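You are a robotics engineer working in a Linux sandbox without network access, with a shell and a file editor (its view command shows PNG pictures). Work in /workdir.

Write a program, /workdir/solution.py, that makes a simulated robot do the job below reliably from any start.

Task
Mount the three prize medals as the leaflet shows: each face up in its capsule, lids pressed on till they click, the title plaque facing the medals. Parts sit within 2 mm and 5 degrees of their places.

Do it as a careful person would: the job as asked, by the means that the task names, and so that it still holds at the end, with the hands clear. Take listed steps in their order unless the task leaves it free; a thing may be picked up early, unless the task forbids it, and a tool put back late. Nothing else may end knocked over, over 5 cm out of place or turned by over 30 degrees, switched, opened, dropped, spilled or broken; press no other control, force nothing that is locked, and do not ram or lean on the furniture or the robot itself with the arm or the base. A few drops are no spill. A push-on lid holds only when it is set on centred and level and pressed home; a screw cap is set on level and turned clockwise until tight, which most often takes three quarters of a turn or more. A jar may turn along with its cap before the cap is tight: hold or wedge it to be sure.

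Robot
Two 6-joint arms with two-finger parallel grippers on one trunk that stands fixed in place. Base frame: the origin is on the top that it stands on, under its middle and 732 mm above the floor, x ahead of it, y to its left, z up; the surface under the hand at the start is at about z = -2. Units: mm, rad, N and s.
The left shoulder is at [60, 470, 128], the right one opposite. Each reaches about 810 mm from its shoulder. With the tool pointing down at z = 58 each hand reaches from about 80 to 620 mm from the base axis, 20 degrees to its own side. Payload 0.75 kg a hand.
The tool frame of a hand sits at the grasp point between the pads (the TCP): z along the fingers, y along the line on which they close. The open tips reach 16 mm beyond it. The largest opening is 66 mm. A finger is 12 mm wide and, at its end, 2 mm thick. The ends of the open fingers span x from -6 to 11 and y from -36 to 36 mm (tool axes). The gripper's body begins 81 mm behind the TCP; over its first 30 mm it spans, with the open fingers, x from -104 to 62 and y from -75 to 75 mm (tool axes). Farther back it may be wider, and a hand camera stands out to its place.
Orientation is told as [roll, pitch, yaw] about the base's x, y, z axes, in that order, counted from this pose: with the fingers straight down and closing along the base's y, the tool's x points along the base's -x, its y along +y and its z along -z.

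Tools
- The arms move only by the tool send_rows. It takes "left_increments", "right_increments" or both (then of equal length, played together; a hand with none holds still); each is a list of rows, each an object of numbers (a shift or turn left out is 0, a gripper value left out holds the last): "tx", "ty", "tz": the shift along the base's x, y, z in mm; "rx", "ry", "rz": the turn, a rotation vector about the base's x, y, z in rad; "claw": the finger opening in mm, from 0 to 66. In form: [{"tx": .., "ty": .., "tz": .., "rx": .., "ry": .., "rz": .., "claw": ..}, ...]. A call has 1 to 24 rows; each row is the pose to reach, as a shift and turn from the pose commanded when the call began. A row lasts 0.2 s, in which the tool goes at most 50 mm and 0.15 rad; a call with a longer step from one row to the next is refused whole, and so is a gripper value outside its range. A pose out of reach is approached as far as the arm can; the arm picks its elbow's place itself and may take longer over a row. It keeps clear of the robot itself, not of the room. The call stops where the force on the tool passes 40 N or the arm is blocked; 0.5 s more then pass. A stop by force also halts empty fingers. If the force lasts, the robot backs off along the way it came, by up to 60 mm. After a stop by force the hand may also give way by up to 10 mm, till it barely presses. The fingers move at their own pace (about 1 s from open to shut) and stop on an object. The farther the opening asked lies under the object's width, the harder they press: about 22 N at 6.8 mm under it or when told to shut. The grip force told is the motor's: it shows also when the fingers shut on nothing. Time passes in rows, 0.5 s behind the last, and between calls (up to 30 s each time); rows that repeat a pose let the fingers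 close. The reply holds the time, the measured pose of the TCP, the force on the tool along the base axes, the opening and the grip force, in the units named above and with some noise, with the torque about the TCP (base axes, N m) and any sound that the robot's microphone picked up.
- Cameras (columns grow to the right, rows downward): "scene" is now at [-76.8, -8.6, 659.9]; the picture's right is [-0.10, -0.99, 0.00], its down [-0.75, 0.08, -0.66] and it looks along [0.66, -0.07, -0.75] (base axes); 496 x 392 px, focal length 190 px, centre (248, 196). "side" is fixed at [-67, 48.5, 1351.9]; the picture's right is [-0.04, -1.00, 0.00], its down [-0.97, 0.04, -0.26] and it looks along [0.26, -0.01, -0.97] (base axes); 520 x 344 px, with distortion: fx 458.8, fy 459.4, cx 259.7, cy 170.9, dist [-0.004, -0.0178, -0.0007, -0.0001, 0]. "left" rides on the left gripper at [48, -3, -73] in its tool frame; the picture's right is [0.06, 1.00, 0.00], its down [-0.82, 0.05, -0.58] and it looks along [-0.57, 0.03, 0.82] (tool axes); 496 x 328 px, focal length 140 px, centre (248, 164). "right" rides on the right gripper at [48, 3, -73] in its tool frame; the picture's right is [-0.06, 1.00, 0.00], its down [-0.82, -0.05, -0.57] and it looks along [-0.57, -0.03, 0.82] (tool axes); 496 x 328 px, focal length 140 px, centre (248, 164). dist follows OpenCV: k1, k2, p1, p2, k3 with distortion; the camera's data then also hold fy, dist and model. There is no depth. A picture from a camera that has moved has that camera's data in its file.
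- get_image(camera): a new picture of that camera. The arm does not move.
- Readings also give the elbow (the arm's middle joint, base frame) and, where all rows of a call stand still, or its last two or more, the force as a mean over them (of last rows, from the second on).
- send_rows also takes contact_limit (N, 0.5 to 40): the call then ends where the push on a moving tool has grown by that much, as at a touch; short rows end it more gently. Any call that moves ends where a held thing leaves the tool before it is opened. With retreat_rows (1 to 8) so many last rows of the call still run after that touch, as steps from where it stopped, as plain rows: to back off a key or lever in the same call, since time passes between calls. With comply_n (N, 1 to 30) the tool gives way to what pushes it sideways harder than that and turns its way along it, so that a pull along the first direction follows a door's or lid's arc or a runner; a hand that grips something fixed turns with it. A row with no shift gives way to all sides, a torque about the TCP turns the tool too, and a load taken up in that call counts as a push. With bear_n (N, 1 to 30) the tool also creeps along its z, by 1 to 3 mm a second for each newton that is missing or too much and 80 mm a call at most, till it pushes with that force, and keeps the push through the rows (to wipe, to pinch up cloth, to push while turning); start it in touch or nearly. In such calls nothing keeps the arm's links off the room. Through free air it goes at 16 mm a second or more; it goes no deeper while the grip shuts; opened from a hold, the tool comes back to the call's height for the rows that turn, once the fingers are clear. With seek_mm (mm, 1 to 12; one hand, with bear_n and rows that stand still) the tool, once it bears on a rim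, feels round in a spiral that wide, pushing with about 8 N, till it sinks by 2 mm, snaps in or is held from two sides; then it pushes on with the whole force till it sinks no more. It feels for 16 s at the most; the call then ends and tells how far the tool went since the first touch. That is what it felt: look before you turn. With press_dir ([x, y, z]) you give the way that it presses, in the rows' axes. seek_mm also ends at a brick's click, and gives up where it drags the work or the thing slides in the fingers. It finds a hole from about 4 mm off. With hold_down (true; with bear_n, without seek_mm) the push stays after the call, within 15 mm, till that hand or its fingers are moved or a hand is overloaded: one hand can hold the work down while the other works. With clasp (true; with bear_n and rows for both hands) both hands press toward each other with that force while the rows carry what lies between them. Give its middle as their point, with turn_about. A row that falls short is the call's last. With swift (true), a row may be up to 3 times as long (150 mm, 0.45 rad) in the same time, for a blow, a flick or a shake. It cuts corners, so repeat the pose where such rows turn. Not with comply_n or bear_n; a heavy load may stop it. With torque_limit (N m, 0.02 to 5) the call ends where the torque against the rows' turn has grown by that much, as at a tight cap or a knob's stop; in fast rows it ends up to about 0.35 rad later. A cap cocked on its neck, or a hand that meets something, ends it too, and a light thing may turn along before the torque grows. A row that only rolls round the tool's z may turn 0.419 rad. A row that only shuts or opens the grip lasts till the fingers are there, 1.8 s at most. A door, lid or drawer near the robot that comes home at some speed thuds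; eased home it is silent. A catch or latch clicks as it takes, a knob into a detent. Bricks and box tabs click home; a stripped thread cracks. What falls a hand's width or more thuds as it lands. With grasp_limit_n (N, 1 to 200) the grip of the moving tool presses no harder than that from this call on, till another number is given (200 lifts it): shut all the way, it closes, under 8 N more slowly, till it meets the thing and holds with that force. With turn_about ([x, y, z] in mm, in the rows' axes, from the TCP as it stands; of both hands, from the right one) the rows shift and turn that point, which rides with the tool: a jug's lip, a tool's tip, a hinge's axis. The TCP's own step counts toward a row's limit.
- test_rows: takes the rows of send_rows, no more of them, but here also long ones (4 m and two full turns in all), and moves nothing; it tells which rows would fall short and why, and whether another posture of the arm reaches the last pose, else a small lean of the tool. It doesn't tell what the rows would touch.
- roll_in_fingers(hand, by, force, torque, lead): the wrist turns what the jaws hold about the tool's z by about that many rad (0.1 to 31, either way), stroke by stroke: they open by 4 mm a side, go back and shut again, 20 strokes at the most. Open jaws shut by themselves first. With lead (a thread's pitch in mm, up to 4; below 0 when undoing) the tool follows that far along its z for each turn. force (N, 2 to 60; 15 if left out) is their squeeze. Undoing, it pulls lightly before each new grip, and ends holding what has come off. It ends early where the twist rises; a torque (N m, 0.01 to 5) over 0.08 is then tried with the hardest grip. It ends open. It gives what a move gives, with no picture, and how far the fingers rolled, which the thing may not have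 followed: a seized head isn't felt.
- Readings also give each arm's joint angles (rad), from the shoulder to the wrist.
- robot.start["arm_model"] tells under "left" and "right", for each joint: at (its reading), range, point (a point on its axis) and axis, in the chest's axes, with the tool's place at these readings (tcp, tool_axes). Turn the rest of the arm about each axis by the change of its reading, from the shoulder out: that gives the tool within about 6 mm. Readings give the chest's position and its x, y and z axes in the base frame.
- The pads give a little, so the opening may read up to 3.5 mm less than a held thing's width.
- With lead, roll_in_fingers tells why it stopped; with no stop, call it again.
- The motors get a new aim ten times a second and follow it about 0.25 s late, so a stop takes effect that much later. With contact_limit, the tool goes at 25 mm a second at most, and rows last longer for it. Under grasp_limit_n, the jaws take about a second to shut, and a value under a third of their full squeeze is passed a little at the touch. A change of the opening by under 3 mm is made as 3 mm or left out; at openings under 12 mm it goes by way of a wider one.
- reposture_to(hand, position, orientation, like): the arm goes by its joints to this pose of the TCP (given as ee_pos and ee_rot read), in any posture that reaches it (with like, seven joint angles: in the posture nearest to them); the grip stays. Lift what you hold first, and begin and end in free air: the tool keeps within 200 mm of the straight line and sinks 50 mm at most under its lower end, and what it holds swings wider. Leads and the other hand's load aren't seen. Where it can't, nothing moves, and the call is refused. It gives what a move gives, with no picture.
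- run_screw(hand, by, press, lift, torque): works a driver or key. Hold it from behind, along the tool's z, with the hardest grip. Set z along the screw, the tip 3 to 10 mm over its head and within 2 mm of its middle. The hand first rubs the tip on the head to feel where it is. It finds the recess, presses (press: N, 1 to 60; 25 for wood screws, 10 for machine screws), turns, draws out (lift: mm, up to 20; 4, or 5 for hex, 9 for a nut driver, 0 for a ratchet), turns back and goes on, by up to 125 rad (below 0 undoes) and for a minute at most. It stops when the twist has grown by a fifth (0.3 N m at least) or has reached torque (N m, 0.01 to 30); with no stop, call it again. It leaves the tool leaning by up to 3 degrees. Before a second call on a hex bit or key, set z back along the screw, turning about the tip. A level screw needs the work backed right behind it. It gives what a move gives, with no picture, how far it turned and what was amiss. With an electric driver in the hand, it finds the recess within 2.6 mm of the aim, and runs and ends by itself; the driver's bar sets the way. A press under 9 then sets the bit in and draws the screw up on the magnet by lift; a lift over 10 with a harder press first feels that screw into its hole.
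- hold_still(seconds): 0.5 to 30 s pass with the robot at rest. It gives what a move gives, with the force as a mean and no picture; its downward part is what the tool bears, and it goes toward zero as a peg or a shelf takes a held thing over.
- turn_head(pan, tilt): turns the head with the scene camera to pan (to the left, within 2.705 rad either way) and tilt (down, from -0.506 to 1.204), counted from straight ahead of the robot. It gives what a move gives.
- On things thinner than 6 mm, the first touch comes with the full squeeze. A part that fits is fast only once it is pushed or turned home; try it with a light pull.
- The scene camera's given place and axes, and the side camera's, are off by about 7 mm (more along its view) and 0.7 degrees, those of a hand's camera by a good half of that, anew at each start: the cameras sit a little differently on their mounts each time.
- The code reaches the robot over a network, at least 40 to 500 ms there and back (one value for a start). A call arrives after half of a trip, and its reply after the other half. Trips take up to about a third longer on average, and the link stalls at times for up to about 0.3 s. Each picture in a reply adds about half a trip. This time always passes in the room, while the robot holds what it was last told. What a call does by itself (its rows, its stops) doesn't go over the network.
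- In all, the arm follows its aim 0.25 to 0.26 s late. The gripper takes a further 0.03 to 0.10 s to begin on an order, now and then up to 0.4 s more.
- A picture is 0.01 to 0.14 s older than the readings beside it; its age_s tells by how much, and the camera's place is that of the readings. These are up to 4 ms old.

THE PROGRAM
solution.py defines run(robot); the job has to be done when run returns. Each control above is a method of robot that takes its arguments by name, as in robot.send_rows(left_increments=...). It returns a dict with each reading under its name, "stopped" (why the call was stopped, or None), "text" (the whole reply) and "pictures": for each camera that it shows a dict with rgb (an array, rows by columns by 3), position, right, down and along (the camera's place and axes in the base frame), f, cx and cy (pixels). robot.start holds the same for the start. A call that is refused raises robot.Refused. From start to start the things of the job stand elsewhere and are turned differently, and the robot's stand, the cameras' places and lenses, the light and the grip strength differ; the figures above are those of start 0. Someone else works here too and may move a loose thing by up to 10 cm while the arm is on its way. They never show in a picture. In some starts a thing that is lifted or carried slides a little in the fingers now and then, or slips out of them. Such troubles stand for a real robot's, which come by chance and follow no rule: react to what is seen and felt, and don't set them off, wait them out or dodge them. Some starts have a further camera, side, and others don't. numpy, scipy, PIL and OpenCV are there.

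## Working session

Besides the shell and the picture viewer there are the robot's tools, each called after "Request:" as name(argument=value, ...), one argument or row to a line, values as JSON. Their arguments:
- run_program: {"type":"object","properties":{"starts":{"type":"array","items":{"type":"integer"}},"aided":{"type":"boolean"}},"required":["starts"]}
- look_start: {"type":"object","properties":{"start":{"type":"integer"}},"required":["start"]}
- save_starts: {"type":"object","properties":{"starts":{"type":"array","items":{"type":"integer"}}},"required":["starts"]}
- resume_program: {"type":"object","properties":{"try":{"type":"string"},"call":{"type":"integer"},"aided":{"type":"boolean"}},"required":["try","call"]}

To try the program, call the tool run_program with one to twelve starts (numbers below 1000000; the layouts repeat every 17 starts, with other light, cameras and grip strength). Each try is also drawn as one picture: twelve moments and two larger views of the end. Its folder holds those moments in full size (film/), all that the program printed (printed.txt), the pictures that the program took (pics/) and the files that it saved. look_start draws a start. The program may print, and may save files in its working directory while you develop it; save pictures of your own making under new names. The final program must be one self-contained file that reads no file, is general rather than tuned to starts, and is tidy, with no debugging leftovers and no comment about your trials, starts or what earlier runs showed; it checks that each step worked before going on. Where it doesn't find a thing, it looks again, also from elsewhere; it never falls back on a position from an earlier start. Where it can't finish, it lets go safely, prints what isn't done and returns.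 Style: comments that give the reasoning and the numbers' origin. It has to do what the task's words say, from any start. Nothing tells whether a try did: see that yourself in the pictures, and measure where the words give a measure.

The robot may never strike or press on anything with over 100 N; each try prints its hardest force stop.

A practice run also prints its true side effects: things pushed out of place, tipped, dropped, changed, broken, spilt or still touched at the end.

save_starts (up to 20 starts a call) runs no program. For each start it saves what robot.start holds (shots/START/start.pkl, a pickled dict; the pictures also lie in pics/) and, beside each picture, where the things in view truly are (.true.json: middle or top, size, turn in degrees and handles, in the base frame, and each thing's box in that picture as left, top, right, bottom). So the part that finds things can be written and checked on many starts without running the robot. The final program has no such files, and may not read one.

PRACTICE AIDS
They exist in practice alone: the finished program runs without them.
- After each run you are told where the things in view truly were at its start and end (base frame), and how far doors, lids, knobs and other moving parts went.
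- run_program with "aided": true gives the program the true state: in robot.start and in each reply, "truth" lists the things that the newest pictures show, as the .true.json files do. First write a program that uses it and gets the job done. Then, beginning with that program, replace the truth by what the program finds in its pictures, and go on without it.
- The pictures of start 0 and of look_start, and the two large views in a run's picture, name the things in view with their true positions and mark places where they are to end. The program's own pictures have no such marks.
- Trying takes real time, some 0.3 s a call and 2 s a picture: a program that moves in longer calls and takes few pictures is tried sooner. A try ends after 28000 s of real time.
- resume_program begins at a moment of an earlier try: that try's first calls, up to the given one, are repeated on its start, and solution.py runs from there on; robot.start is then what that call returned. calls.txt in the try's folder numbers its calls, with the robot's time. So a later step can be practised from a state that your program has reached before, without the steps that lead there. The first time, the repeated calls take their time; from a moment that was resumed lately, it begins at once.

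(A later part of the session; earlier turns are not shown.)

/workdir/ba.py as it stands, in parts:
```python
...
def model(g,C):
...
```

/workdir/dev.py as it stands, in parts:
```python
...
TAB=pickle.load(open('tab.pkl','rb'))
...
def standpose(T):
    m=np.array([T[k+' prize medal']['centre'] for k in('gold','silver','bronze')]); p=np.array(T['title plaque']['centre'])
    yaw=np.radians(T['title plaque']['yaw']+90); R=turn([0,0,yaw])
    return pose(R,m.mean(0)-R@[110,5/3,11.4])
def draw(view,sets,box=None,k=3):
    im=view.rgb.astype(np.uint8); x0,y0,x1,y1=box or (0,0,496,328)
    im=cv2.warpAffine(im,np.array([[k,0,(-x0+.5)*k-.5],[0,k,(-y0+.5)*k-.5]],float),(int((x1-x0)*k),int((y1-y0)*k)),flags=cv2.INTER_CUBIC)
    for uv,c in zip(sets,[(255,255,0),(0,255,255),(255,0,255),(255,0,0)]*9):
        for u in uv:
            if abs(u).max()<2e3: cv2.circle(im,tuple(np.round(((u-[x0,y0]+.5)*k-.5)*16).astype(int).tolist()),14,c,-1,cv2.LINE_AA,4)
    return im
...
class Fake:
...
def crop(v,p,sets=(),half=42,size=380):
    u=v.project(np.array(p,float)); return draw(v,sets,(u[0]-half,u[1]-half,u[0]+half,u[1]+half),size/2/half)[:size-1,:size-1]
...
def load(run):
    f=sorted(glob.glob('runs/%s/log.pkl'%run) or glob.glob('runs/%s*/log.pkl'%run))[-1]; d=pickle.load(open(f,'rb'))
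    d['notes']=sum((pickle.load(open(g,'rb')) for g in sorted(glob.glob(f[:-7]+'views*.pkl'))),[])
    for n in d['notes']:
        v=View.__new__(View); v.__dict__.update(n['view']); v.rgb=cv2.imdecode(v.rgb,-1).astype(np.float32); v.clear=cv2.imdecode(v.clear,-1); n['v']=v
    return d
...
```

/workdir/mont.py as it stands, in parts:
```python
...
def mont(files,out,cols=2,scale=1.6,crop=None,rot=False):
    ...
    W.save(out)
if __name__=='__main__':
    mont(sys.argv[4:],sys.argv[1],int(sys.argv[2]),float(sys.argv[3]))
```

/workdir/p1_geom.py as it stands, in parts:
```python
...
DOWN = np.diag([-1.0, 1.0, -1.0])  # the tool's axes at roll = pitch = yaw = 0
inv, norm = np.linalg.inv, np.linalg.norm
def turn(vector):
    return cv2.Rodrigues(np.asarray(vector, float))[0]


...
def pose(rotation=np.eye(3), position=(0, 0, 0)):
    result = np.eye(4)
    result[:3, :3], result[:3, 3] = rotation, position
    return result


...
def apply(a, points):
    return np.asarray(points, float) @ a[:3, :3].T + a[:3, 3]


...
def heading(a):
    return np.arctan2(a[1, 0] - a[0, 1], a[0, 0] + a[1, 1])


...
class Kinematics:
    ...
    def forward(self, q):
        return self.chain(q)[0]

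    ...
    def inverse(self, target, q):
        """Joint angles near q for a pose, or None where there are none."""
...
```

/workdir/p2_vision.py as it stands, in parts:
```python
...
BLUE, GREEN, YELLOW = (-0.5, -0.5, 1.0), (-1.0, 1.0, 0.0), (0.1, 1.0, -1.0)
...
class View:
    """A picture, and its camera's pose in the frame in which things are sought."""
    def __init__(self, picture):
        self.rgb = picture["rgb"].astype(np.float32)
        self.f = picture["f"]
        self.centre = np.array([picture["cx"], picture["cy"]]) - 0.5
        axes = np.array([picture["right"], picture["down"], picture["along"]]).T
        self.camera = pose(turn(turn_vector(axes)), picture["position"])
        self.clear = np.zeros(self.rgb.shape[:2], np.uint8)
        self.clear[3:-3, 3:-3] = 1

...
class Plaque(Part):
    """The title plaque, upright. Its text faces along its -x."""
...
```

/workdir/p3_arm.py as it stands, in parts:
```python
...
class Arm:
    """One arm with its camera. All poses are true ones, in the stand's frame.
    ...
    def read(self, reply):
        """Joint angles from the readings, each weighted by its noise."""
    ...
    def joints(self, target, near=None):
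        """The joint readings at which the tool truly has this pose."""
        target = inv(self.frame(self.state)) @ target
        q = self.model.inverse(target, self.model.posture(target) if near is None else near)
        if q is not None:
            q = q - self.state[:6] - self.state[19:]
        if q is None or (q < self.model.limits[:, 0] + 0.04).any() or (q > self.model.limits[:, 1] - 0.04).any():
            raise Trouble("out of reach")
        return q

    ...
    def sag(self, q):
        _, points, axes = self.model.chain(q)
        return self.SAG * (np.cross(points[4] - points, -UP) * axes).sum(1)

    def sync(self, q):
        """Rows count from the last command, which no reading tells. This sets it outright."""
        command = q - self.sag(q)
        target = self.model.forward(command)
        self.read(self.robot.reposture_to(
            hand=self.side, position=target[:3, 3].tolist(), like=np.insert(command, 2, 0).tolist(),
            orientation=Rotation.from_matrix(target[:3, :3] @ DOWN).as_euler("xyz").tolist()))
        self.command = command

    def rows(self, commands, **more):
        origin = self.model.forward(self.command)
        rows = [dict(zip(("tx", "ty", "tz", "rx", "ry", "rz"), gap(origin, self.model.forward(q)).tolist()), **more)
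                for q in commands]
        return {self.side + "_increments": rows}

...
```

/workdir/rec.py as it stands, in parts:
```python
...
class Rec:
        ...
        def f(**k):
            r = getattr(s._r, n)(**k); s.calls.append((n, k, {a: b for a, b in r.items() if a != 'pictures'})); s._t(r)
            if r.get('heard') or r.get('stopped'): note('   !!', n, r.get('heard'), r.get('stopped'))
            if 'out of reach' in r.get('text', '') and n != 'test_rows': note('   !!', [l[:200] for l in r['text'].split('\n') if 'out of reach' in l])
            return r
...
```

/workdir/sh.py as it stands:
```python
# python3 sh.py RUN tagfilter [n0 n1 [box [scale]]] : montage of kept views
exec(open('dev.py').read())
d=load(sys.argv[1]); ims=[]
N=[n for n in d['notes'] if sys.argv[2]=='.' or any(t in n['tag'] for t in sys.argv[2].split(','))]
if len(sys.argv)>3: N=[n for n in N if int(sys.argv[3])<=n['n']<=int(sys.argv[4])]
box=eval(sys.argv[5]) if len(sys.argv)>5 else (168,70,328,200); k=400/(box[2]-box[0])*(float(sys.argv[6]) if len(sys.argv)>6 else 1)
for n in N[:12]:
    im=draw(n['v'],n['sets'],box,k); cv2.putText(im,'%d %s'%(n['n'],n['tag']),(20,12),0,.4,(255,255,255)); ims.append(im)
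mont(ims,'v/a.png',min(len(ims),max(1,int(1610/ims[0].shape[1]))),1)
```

View /workdir/v/a.png

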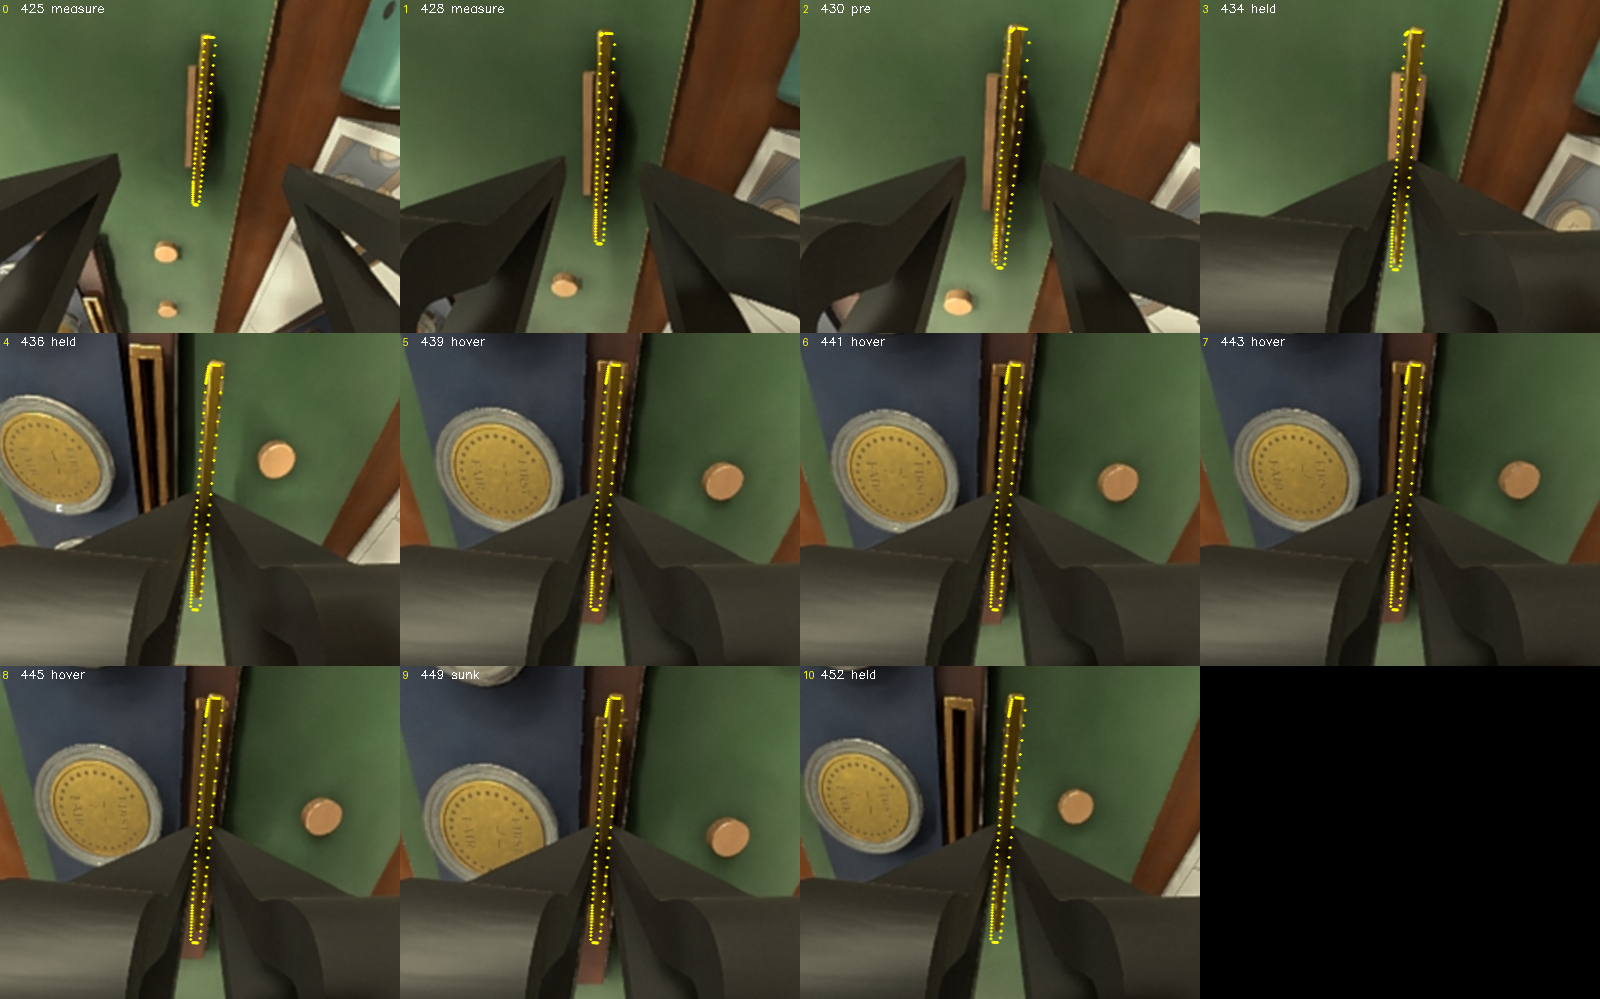

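```bash
cd /workdir && f() { awk -v a=$2 -v b=$3 '$1>=a && $1<=b' runs/019_start$1/notes.txt | grep -vE "free fit|hover" | sed -E 's/\[\(.*//; s/ +/ /g; s/\[ /[/g; s/miss.*//' | cut -c1-150 | uniq; echo; }; f 2 183 198; f 2 243 256; f 2 383 420 | head -30; f 0 173 182;  f 0 228 250
```

```text
183 held [2.6 0. 18.5] d [0. -0.1 -0.1] 0.84 0.84 0.88 at [-9.1 72.9 48.6] t9.1 TRUE [-10. 73.1 48.9] t9 y2 
188 !! send_rows None stopped in row 3 (left hand): the held thing left the tool; the commanded pose is now the measured one
188 TROUBLE small medal Trouble('the arm stopped: stopped in row 3 (left hand): the held thing left the tool; the commanded pose is now the measured o
198 touch -1.11 F [-1.5 3.7 7.4] at [-10.7 76.5 27.7] t0.0 TRUE [-10.4 76.4 26.9] t0 y5

244 measure 0.99 92 at [-10.5 -313.7 -2.2] t25.5 TRUE [-10. -313.5 -1.7] t26 
247 measure 0.98 186 at [-10.6 -313.9 -2.1] t25.2 TRUE [-10. -313.5 -1.7] t26 
249 pre [-0.1 -0.2 0.3] 0.98 err [-1.4 -0.6 -0.6] 
251 pre [0. 0. -0.] 0.96 err [-0.6 -0.7 -0.9] 
252 !! send_rows None stopped in row 2 (right hand): the force on the tool passed its limit at 40 N (the readings are from after the stop); the comman
252 TROUBLE large lid Trouble('the arm stopped: stopped in row 2 (right hand): the force on the tool passed its limit at 40 N (the readings are from a

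384 pre [0.7 -0.1 0. ] 0.60 err [-0.9 -1. -0.8] 
386 grip 3.50 jump [0.3 0.7 -0.7]
387 !! send_rows None stopped in row 5 (left hand): the held thing left the tool; the commanded pose is now the measured one
387 TROUBLE title plaque Trouble('the arm stopped: stopped in row 5 (left hand): the held thing left the tool; the commanded pose is now the measured 
400 found title plaque 0.26 0.65 at [134.5 215.3 -0.4] t2.0 TRUE [133.4 216.9 -0.6] t0 y1
400 PLAN title plaque 0.25 left yaw -90.32 lean 0.00 direct True
402 measure 0.74 61 at [131.3 212.5 -0.2] t0.1 TRUE [132.8 216.9 -0.6] t0 y1 
405 measure 0.60 35 at [131.4 213.6 -0. ] t0.0 TRUE [132.8 216.9 -0.6] t0 y1 
407 pre [-0.3 0.4 -0. ] 0.59 err [1.2 0.3 0.8] 
409 grip 3.50 jump [-0.5 0.1 -0.3]
411 held [3.6 0.1 35.6] d [0.6 -0.4 7.3] 0.66 0.87 0.69 at [131.1 214.9 23.3] t7.6 TRUE [131.9 219. 22.5] t0 y0 
413 held [3.3 -0.2 35.7] d [-0.2 0. -0. ] 0.83 0.83 0.77 at [63.1 1.2 44.2] t4.6 TRUE [64.2 4.8 42.5] t12 y0 

177 sunk [-1. 0.3 2.2] tips 33.65 F [1. 0.6 2.6] at [-11.5 77.4 29.9] t7.7 TRUE [-11.6 77.2 30.9] t8 y7
178 !! send_rows None stopped in row 2 (left hand): the held thing left the tool; the commanded pose is now the measured one
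178 TROUBLE small medal Trouble('the arm stopped: stopped in row 2 (left hand): the held thing left the tool; the commanded pose is now the measured o

230 measure 0.98 94 at [-80.2 -324.3 -5.9] t15.8 TRUE [-79.1 -323.6 -5.9] t16 
233 measure 0.92 176 at [-80.6 -324.1 -5.8] t15.0 TRUE [-79. -323.7 -5.9] t16 
235 pre [-0.4 -0. 0.1] 0.94 err [0.1 -3.5 -2.9] 
237 pre [0. 0.1 0.3] 0.94 err [-1.2 -3.2 -2.7] 
239 pre [-0.1 -0.1 -0.1] 0.95 err [-1.6 -3.5 -2.4] 
241 pre [0.1 0.2 -0. ] 0.93 err [-1.5 -2.3 -1.8] 
243 pre [-0.2 0.1 -0. ] 0.91 err [-0.2 -3. -2.3] 
245 pre [0.2 -0.2 -0.1] 0.92 err [-1.2 -2.1 -2.2] 
247 pre [-0.1 0.1 -0. ] 0.93 err [-0.4 -2.9 -2.7] 
249 pre [0.1 0.2 0. ] 0.94 err [-1.2 -4.4 -2.3] 
249 TROUBLE large lid Trouble('the hand does not come to rest round it')
250 PLAN large lid 0.22 right yaw 66.26 lean 0.00 direct True
```

```bash
cd /workdir && f() { awk -v a=$2 -v b=$3 '$1>=a && $1<=b' runs/019_start$1/notes.txt | grep -vE "free fit|hover" | sed -E 's/\[\(.*//; s/ +/ /g; s/\[ /[/g; s/miss.*//' | cut -c1-150 | uniq; echo; }; f 3 0 30 | head -18;  f 3 52 60; f 3 222 260
```

```text
3 stand 0.91
13 left mount 0.90 [-0.6 -4.3 -10. ]
13 left [-0.1 0.3 1. -1.7 0.6 3.9] [-1.4 0.2 -0. ] [
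24 right mount 0.90 [4. -1.6 -12.5]
24 right [-0.1 0. -0. -1.1 1.9 -2.1] [-1.6 0.1 0. ] [
24 found small lid 0.37 0.92 at [136.5 -203.2 1.8] t1.0 TRUE [138.1 -204.1 -0.1] t0
24 found large cup 0.37 0.88 at [59.6 219.4 -0. ] t1.2 TRUE [60.4 219.8 -0.1] t0
24 found medium cup 0.36 0.88 at [93. 303.9 0.7] t3.1 TRUE [95.4 305.4 -0.1] t0
24 found medium lid 0.34 0.89 at [28.8 -315.7 -3.3] t25.2 TRUE [28.2 -316.3 -2.7] t26
24 found large medal 0.34 0.96 at [109.8 -90.4 9. ] t1.6 TRUE [109.6 -90.2 8.9] t0 y0
24 found small medal 0.33 0.92 at [110.2 -0.3 8.3] t0.9 TRUE [110.2 -0. 8.9] t0 y0
24 found medium medal 0.31 0.96 at [109.9 94.8 8.5] t0.7 TRUE [110.2 95.3 8.9] t0 y0
24 found title plaque 0.25 0.50 at [133.3 214.6 -0.4] t1.5 TRUE [133.7 214.8 0.4] t0 y0
24 found large lid 0.23 0.62 at [-65.5 -303.3 -3. ] t18.0 TRUE [-65.9 -303.3 -2.9] t16
24 found small cup 0.19 0.67 at [174.4 240.6 -4. ] t34.0 TRUE [177.9 240.6 -4.6] t32
24 PLAN large cup 0.03 left yaw -48.47 lean 0.00 direct True
27 measure 1.00 96 at [59.7 220. -0.3] t0.0 TRUE [60.5 219.9 -0.1] t0 
30 measure 0.99 95 at [60.2 220.7 -0.3] t0.1 TRUE [60.5 219.9 -0.1] t0 
52 verify 1.00 [0.2 -0.2 -0.2] at [-10.2 -0.2 15.8] t0.4 TRUE [-10.3 0.1 15.9] t0 
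52 PLAN small cup 9.90 left yaw -48.16 lean 0.80 direct False
54 measure 0.91 87 at [175.4 242. -5.4] t33.5 TRUE [178. 240.8 -4.7] t32 
57 measure 0.90 173 at [175.3 242.5 -4.9] t33.4 TRUE [178. 240.9 -4.7] t32 
58 !! send_rows None stopped in row 10 (left hand): the force on the tool passed its limit at 40 N (the readings are from after the stop); the command
58 TROUBLE small cup Trouble('the arm stopped: stopped in row 10 (left hand): the force on the tool passed its limit at 40 N (the readings are from af
60 PLAN small cup 9.76 left yaw -47.66 lean 0.80 direct False

226 verify 1.00 [-0.3 0.4 -0.1] at [-10.7 -77.6 15.9] t0.4 TRUE [-10.8 -77.1 15.9] t0 
226 PLAN large medal 0.05 right yaw 63.11 lean 0.00 direct True
229 measure 1.00 48 at [110.9 -90. 8.8] t0.0 TRUE [109.6 -90.3 8.9] t0 y0 
232 measure 0.94 45 at [112. -90.5 8.6] t0.1 TRUE [109.6 -90.3 8.9] t0 y0 
234 pre [0.2 0.5 -0.3] 0.96 err [-1.2 -0.6 -0.7] 
236 pre [-0.4 0.3 -0.2] 0.98 err [-0. -0.2 0.5] 
238 grip 0.00 jump [2.6 2.2 4.6]
238 TROUBLE large medal Trouble('it is not in the fingers')
243 found large medal 0.37 1.00 at [110.5 -90.3 9.2] t2.0 TRUE [109.5 -90.4 8.9] t0 y0
243 PLAN large medal 0.10 right yaw 63.40 lean 0.00 direct True
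245 measure 0.98 47 at [110.5 -90.2 8.8] t0.0 TRUE [109.6 -90.3 8.9] t0 y0 
248 measure 0.98 47 at [111.4 -90.6 8.9] t0.0 TRUE [109.6 -90.3 8.9] t0 y0 
250 pre [0.1 0.4 -0.4] 0.90 err [0.1 0.5 2.1] 
252 pre [0.1 0. -0.3] 1.00 err [0.1 1.2 1. ] 
254 pre [0.4 0.1 -0. ] 0.98 err [0.8 -0. 1.2] 
256 pre [-0.2 -0.1 -0.2] 0.96 err [-0.2 -0.9 -0.8] 
258 grip 0.00 jump [2.3 2.4 4.6]
258 TROUBLE large medal Trouble('it is not in the fingers')
```

View /workdir/runs/019_start3/film.png

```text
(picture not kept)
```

```bash
cd /workdir && cat > id.py <<'E'
# joint-space identification from logged calls
exec(open('dev.py').read())
def replay(run):
    d=pickle.load(open('runs/%s/log.pkl'%run,'rb')); out={}
    for side in ('left','right'):
        a=Arm(Fake(d['start']),side); cmd=None; rec=[]
        for i,(n,k,r) in enumerate(d['calls']):
            if n=='reposture_to' and k['hand']==side:
                cmd=a.model.inverse(pose(Rotation.from_euler('xyz',k['orientation']).as_matrix()@DOWN,k['position']),np.delete(k['like'],2)); a.read(r)
            if n=='send_rows' and side+'_increments' in k:
                q0=a.q; a.read(r)
                if cmd is None: continue
                O=a.model.forward(cmd); path=[cmd]
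                for row in k[side+'_increments']:
                    x=np.array([row.get(c,0) for c in ('tx','ty','tz','rx','ry','rz')]); path.append(a.model.inverse(pose(turn(x[3:])@O[:3,:3],O[:3,3]+x[:3]),path[-1]))
                cmd=path[-1]
                if r['stopped'] or 'out of reach' in r['text']: cmd=None; continue
                rec.append(dict(i=i+1,q0=q0,q=a.q,path=np.array(path),F=a.force,T=np.array(r[side+'_torque']),w=a.width))
        out[side]=(a,rec)
    return out
if __name__=='__main__':
  for run in sys.argv[1:]:
    for side,(a,rec) in replay(run).items():
        o=[]
        for j in range(6):
            A=[];b=[]
            for r in rec:
                dq=np.diff(r['path'][:,j]); nz=dq[abs(dq)>1e-5]
                if len(r['path'])<6 or not len(nz): continue
                s=np.sign(nz[-1]); k=len(nz)
                while k>0 and np.sign(nz[k-1])==s: k-=1
                if abs(nz[k:].sum())<3*a.BAND[j]+.01: continue
                A.append([a.sag(r['q'])[j],-s,1e-3*0]); b.append(r['q'][j]-r['path'][-1,j])
            A=np.array(A)[:,:2];b=np.array(b); x=least_squares(lambda x:np.r_[(A@x-b)*1e3,x[0]*1e-3],[1,0],loss='soft_l1').x
            o.append('%s%.1f(%.1f)'%('s%.2f '%x[0] if j in(1,2) else '',x[1]*1e3,1.48*np.median(abs(A@x-b))*1e3))
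        print(run,side[0],len(b),' | '.join(o))
E
python3 id.py 019_start0 019_start1 019_start2 019_start3 017_start0 017_start1; grep -E "^2(3[5-9]|4[0-9]) +pre" runs/019_start0/notes.txt | sed 's/.*miss//' 
```

```text
019_start0 l 35 4.1(2.1) | s0.98 10.4(4.2) | s0.93 6.6(3.7) | 2.5(1.6) | 2.4(3.0) | 5.0(3.1)
019_start0 r 50 6.8(5.2) | s2.90 -12.4(10.9) | s0.12 9.7(7.2) | 7.6(9.1) | -2.2(11.9) | -6.3(17.6)
019_start1 l 22 3.5(1.2) | s1.00 9.3(3.0) | s1.11 8.3(3.7) | 1.1(1.8) | 1.7(3.0) | 4.0(4.0)
019_start1 r 58 4.7(2.5) | s0.83 9.9(4.8) | s1.14 10.4(4.5) | 2.6(3.3) | 1.3(3.0) | 7.5(3.1)
019_start2 l 60 4.5(2.1) | s1.10 11.0(3.5) | s0.85 8.4(3.1) | 3.3(2.2) | 2.1(3.8) | 5.4(3.5)
019_start2 r 39 5.7(3.4) | s1.19 9.2(6.2) | s0.97 8.0(4.3) | 1.7(4.3) | 0.9(5.2) | 2.8(4.8)
019_start3 l 68 5.3(1.7) | s1.02 9.4(2.2) | s0.96 6.7(2.9) | 3.5(4.6) | 2.0(4.3) | 4.0(5.1)
019_start3 r 27 5.4(3.5) | s1.44 13.6(4.5) | s-0.35 8.0(7.9) | 2.5(2.9) | 5.7(7.1) | 5.8(7.8)
 [  3.  -21.7   2.3   3.4  -3.9  -2.7] trim [ -6.  -20.    8.1   5.7  11.3 -13.1]
 [ -1.9 -22.    2.2   2.4  -3.5  -5.7] trim [ -7.2 -20.    9.5   7.2   9.2 -16.4]
 [ -1.8 -14.3  -4.5  -0.4   2.6  -4.1] trim [ -8.3 -20.    6.8   7.   10.8 -18.9]
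 [ -1.2 -14.8   1.1  -2.6  -2.6  -1.6] trim [ -9.  -20.    7.4   5.4   9.3 -19.9]
 [  2.  -18.1   0.9   2.8  -2.    2.9] trim [ -7.8 -20.    8.    7.1   8.1 -18.2]
 [ -5.6 -19.2   2.8   5.8  -1.9  -7.2] trim [-11.2 -20.    9.7  10.5   7.  -20. ]
 [  3.3 -21.    2.4  -2.5  -1.2   4.5] trim [ -9.2 -20.   11.1   9.1   6.2 -17.3]
 [  5.  -13.8  -3.2  -4.5  -3.1   2. ] trim [ -6.2 -20.    9.2   6.3   4.4 -16.1]Traceback (most recent call last):
  File "/workdir/id.py", line 23, in <module>
    for side,(a,rec) in replay(run).items():
                        ~~~~~~^^^^^
  File "/workdir/id.py", line 4, in replay
    d=pickle.load(open('runs/%s/log.pkl'%run,'rb')); out={}
                  ~~~~^^^^^^^^^^^^^^^^^^^^^^^^^^^^
FileNotFoundError: [Errno 2] No such file or directory: 'runs/017_start0/log.pkl'
```

```bash
cd /workdir && cat > t2.py <<'E'
from id import *
np.set_printoptions(precision=0)
for run,side in (('019_start0','right'),('019_start3','right')):
    a,rec=replay(run)[side]; print(run)
    for r in rec[::4]:
        print(r['i'],len(r['path'])-1,(r['q']-r['path'][-1]-a.sag(r['q']))*1e3,end=' ; ')
    print()
d=pickle.load(open('runs/019_start0/log.pkl','rb'))
import re,collections
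C=collections.Counter()
for run in range(4):
  d=pickle.load(open('runs/019_start%d/log.pkl'%run,'rb'))
  for i,(n,k,r) in enumerate(d['calls']):
    for l in r['text'].split('\n'):
        C[re.sub(r'-?[\d.]+','#',l)[:110]]+=1
for l,c in C.most_common():
    if c<1000: print(c,l)
E
python3 t2.py
```

```text
019_start0
15 14 [ -3. -11.   9.   2.  -1.  -2.] ; 23 6 [  5. -12.   9.  -1.   1.   1.] ; 125 10 [ -4. -13.  -5.  -3.  -1.  -2.] ; 131 5 [-0. 20.  5. -0.  2.  0.] ; 138 10 [ -6. -14.   1.  -0.  -3.  -7.] ; 144 1 [-1.  5.  0.  0.  0. -0.] ; 148 10 [ -4. -16.  -5.  -3.   2.  -3.] ; 154 22 [ 6.  7.  4. -0. -2.  6.] ; 234 10 [  1.  31. -16.  -9.  -8.  12.] ; 242 10 [  4.  27. -15. -10.  -6.  15.] ; 251 9 [  4.  24.   7. -11.  -3.  23.] ; 257 10 [ -1.  31. -17.  -0.  -8.   1.] ; 265 10 [  8.  31. -19. -13.  -6.  18.] ; 274 9 [  5.  30.   3. -12.  -9.  25.] ; 280 10 [  8.  33. -18. -11.  -7.  14.] ; 288 10 [  5.  27. -17. -13.  -5.  23.] ; 296 2 [ -1.  28.   1.  -3. -10.   7.] ; 301 1 [  1.  15. -21.  -5.  21.   9.] ; 308 10 [ -2.   8. -30.  -7.  20.   1.] ; 314 2 [  0.   9. -17.  -2.  21.   2.] ; 318 4 [  3.  33. -24.  -4.  15.   6.] ; 325 3 [  0. -15. -38.   1.  18.   0.] ; 330 5 [ -1.  33. -21.  -0.  23.   1.] ; 336 10 [ -0.   8. -25.  -4.  16.   7.] ; 342 5 [-1. 32. -7. -1. 11.  0.] ; 349 10 [ -4.  15. -36.   0.  24.  -0.] ; 355 5 [ -2.   0. -27.  -4.  21.   3.] ; 360 3 [  0.  18. -39.  -2.  31.   1.] ; 366 10 [ -2.  17. -49.  -6.  32.   7.] ; 374 10 [ -3.  17. -46.  -4.  33.  -2.] ; 380 3 [  1.  19. -33.  -5.  30.   2.] ; 385 16 [  5.  26. -12. -12.   6.  29.] ; 392 2 [ 3.  8. -2. -8.  7. 17.] ; 397 3 [  5.  17. -13.  -4.  15.   9.] ; 404 4 [  1.   5. -21.  -9.  15.  14.] ; 409 1 [  1.  11. -10.  -7.  17.   6.] ; 413 10 [ -2.   6. -24.  -4.  14.   3.] ; 419 5 [ -1.  31.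 -14.  -0.  13.   0.] ; 
019_start3
15 14 [-6. -8.  1.  2.  5. -6.] ; 23 6 [ 3. -7. -0. -0.  2.  3.] ; 231 10 [ -5.  -7. -21.  -1.   6.  -1.] ; 238 1 [ -1.   2. -19.  -0.  12.  -0.] ; 242 3 [ -0.  15. -24.  -2.  16.  -0.] ; 249 10 [ -3.  -6. -21.  -0.   8.   0.] ; 257 2 [  0.   0. -12.  -0.   5.   0.] ; 261 1 [  0.   4. -24.  -2.  16.  -2.] ; 267 10 [ -5.  -2. -29.  -0.  12.  -0.] ; 273 8 [  1.  28. -18.  -0.  11.   0.] ; 278 5 [  2.  -3. -23.  -3.   5.   8.] ; 285 10 [ -5.  -8. -25.  -6.   7.  12.] ; 293 10 [ -5.  -9. -32.  -5.  18.   9.] ; 299 8 [  0.  24. -13.  -4.   3.   0.] ; 304 21 [ -5.  30. -35.   3.  11.   6.] ; 311 10 [ -4.  -0. -28.   1.  13.  -3.] ; 316 2 [ -0.   0. -17.   2.  10.  -0.] ; 321 8 [ -2.   2. -17.  -0.  13.  -1.] ; 328 10 [ -4.   0. -31.   1.  14.  -4.] ; 333 2 [ -0.  -1. -13.  -0.  10.   0.] ; 379 6 [  3.  -1. -14.  -3.  -3.   8.] ; 385 1 [ 11.  -0.  -3. -10.  -4.  18.] ; 391 3 [ -3.  -4. -12.  -5.   4.   6.] ; 397 3 [ -1.  -6. -14.  -7.   7.   7.] ; 402 5 [-0. 20. -3. -2. -1. -0.] ; 407 10 [ -4.  -3. -22.  -4.   7.  -1.] ; 413 5 [ -1.  23. -10.  -0.   4.   0.] ; 
682 right joints allow a turn about the tool's z of: [#, #]
657 taken
655 left joints allow a turn about the tool's z of: [#, #]
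496 stops so far: #, the hardest at # N
454 left_mean force: [#, #, #]
454 right_mean force: [#, #, #]
16 stopped in row # (left hand): the force on the tool passed its limit at # N (the readings are from after the s
10 heard: snap
9 every row is in reach
7 right hand would fall short: row # (row #: the arm would meet the robot's body; short by # mm and # rad; no cl
6 right hand would fall short: row #, # (row #: the arm would meet the robot's body; short by # mm and # rad; no
3 stopped in row # (left hand): the held thing left the tool; the commanded pose is now the measured one
2 stopped in row # (right hand): the force on the tool passed its limit at # N (the readings are from after the 
1 right hand would fall short: row # (row #: the arm would meet the robot's body; short by # mm and # rad; anoth
1 right hand out of reach, approached as far as the arm can: row # (row #: the arm would meet the robot's body; 
```

```bash
cd /workdir && python3 sh.py 019_start3 measure 54 57 "(0,0,496,328)" 2; cat > t2.py <<'E'
exec(open('dev.py').read())
np.set_printoptions(precision=0)
for L in (2,3,4):
    T=TAB[L]; S=standpose(T); Si=inv(S)
    print(L,'shoulder',apply(Si,[60,470,128]))
    for k,t in T.items():
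        if 'cup' in k or 'sealer' in k or 'leaf' in k or 'plaque' in k: print('  ',k,apply(Si,t.get('centre',t.get('top'))),t.get('size'),t.get('tilt'),round(t['yaw']-heading(S)*57.3))
E
python3 t2.py
```

```text
2 shoulder [-228.  443.  123.]
   small capsule cup [-47. 258.   8.] [38.0, 38.0, 17.0] 0 109
   large capsule cup [ 39. 277.   8.] [52.0, 52.0, 17.0] 0 2
   medium capsule cup [185. 246.   2.] [45.0, 45.0, 17.0] 23 176
   title plaque [131. 215.  15.] [89.0, 4.0, 32.0] 0 -90
3 shoulder [-156.  463.  121.]
   small capsule cup [183. 241.   2.] [38.0, 38.0, 17.0] 32 43
   large capsule cup [ 61. 220.   8.] [52.0, 52.0, 17.0] 0 90
   medium capsule cup [ 97. 305.   8.] [45.0, 45.0, 17.0] 0 -51
   title plaque [134. 215.  16.] [89.0, 4.0, 32.0] 0 -90
   medal leaflet [316. -17. 118.] [420.0, 193.0, 265.0] 0 -87
  File "/workdir/t2.py", line 7, in <module>
    if 'cup' in k or 'sealer' in k or 'leaf' in k or 'plaque' in k: print('  ',k,apply(Si,t.get('centre',t.get('top'))),t.get('size'),t.get('tilt'),round(t['yaw']-heading(S)*57.3))
                                                                                                                                                          ~^^^^^^^
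KeyError: 'yaw'
```

View /workdir/v/a.png

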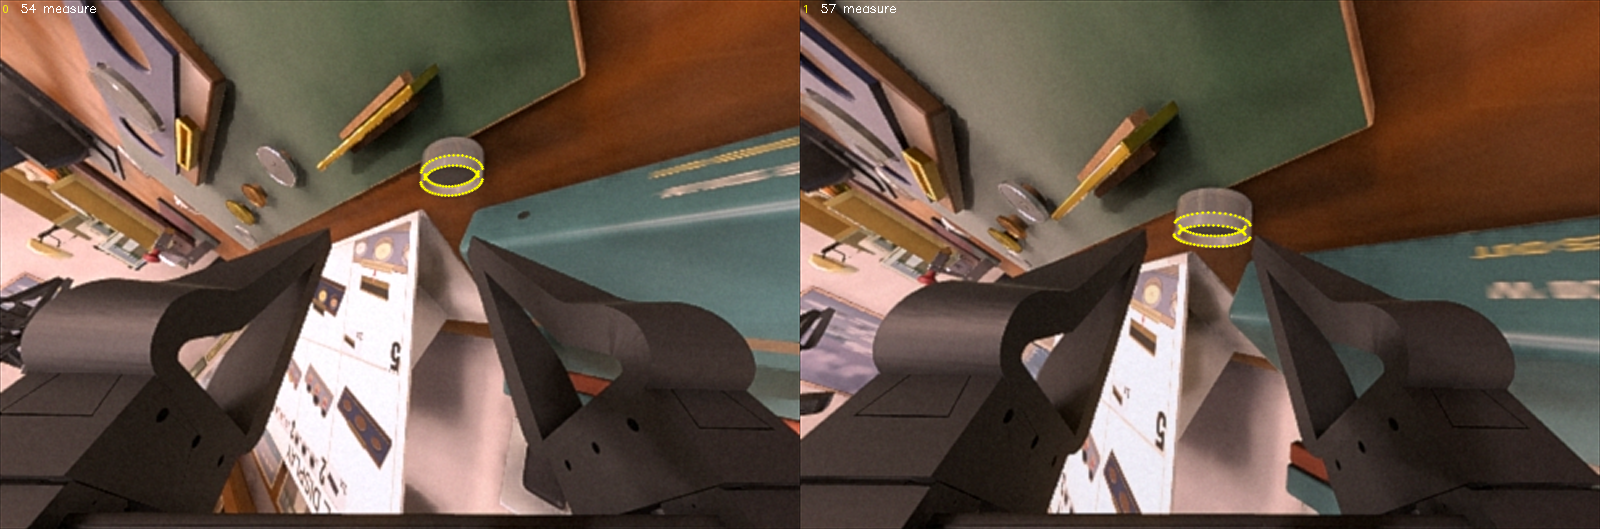

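```bash
cd /workdir && cat > t2.py <<'E'
exec(open('dev.py').read())
np.set_printoptions(precision=0)
for L in range(17):
    T=TAB[L]; S=standpose(T); Si=inv(S); o=[L]
    for k in ('medal leaflet','sleeve heat sealer'):
        t=T.get(k)
        if t: o+=[apply(Si,t['centre']),t['size'] if L==0 else '',round(t['yaw']-heading(S)*57.3)]
    print(*o,'sh',apply(Si,[60,470,128]),apply(Si,[60,-470,128]))
print([(k,t.get('size')) for k,t in TAB[3].items() if 'caps' not in k and 'medal' not in k])
d=load('019_start3')
for i in (56,57,58): r=d['calls'][i-1][2]; print(i,r.get('left_force'),r.get('left_torque'),r.get('left_ee_pos'))
n=[n for n in d['notes'] if n['n']==57][0]; T=n['v'].tool; print(T*100)
print(apply(T,[(0,51,-40),(0,-51,-40),(-28,80,-75),(28,80,-75),(-110,28,-75),(-110,-28,-75)]))
E
python3 t2.py
```

```text
0 [312.   4. 118.] [420.0, 193.0, 265.0] -94 sh [-260.  431.  116.] [-162. -504.  116.]
1 sh [-220.  527.  123.] [-187. -413.  123.]
2 sh [-228.  443.  123.] [-162. -495.  123.]
3 [316. -17. 118.]  -87 [311. 344.  24.]  -90 sh [-156.  463.  121.] [-238. -473.  121.]
4 [311. 343.  23.]  -90 sh [-222.  468.  115.] [-205. -472.  115.]
5 [305. 346.  23.]  -90 sh [-230.  562.  116.] [-230. -378.  116.]
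6 [306.  -9. 118.]  -94 sh [-268.  441.  119.] [-186. -495.  119.]
7 sh [-179.  423.  116.] [-245. -515.  116.]
8 [308.  -9. 118.]  -85 sh [-286.  472.  115.] [-172. -461.  115.]
9 [309. 346.  23.]  -90 sh [-169.  559.  122.] [-185. -381.  122.]
10 sh [-189.  397.  114.] [-222. -543.  114.]
11 [288. -28. 118.]  -90 sh [-254.  443.  115.] [-156. -492.  115.]
12 [328. -68. 118.]  -90 sh [-228.  513.  114.] [-146. -423.  114.]
13 sh [-212.  411.  116.] [-163. -528.  116.]
14 [322.  -6. 118.]  -87 sh [-240.  501.  115.] [-126. -432.  115.]
15 [292. -35. 118.]  -89 sh [-236.  508.  114.] [-138. -427.  114.]
16 sh [-153.  437.  118.] [-267. -496.  118.]
[('title plaque', [89.0, 4.0, 32.0]), ('sleeve heat sealer bar', None), ('library seal press lever', None), ('sleeve heat sealer', [220.0, 175.0, 76.0])]
56 [-3.9, 2.8, 11.1] [0.32, -0.27, 0.31] [422.3, 288.4, 42.3]
57 None None None
58 [-3.8, 0.2, 3.2] [0.18, -0.15, 0.09] [422.8, 288.7, 44.2]
[[  -78.    63.     1. 18276.]
 [   52.    66.   -53. 24871.]
 [  -34.   -41.   -85.  3062.]
 [    0.     0.     0.   100.]]
[[214. 304.  44.]
 [150. 236.  85.]
 [254. 327.  71.]
 [210. 356.  52.]
 [285. 250. 120.]
 [250. 212. 143.]]
```

```bash
cd /workdir && cat > t2.py <<'E'
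exec(open('dev.py').read())
ims=[]
for s in range(4):
    d=load('019_start%d'%s); P=Plaque()
    N=[n for n in d['notes'] if n['tag']=='survey']
    for n in (N[2],N[3]):
        ims.append(crop(n['v'],(133,215,16),half=45,size=270))
    if s in(1,2):
        for n in [n for n in d['notes'] if n['tag']=='search' and n['n']>440][:4]:
            ims.append(crop(n['v'],(39,0,30),half=60,size=270))
    if s in (0,3):
        n=[n for n in d['notes'] if n['tag']=='measure' and 'cup' in n['name']][0 if s==0 else 2]; ims.append(crop(n['v'],(133,215,16),half=70,size=270))
mont(ims,'v/a.png',6,1)
E
python3 t2.py
```

```text
(no output)
```

View /workdir/v/a.png

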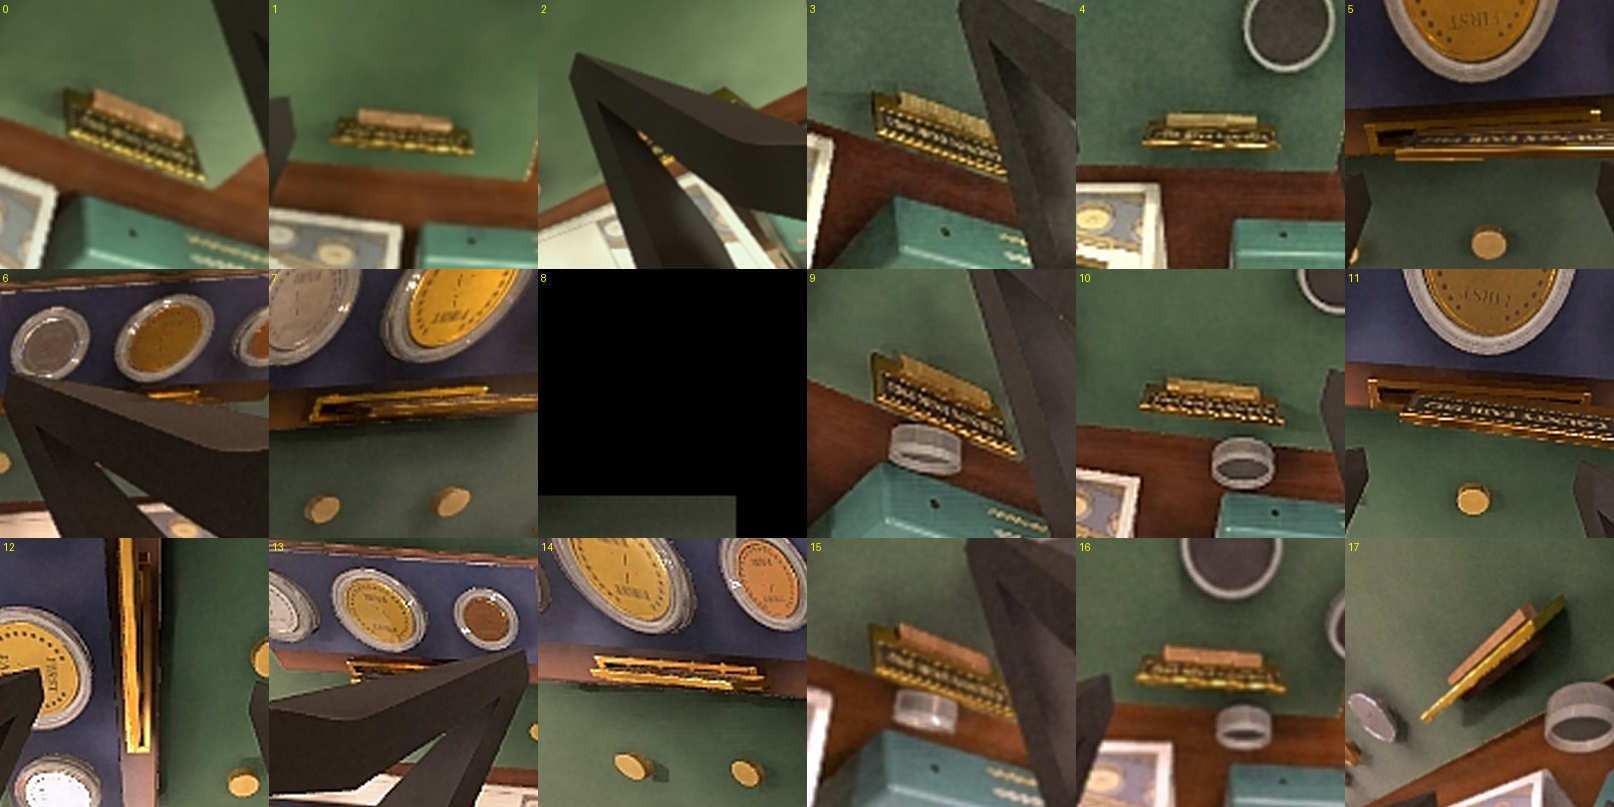

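```bash
cd /workdir && cat > t2.py <<'E'
exec(open('dev.py').read())
ims=[]
for s in range(4):
    d=load('019_start%d'%s); P=Plaque()
    N=[n for n in d['notes'] if n['tag']=='held' and n['held'][0][0]=='title plaque'][:2]
    for n in N:
        v=n['v']; row=[]
        for sig in (None,YELLOW,(1,0,-1)):
            w=View.__new__(View); w.rgb=v.rgb if sig is None else np.repeat(np.clip(np.log(v.rgb+10)@np.float32(sig)*130+20,0,255)[...,None],3,2)
            row.append(draw(w,[],(234,48,268,214),4))
        ims.append(np.hstack(row))
mont(ims,'v/a.png',4,1)
E
python3 t2.py
```

```text
(no output)
```

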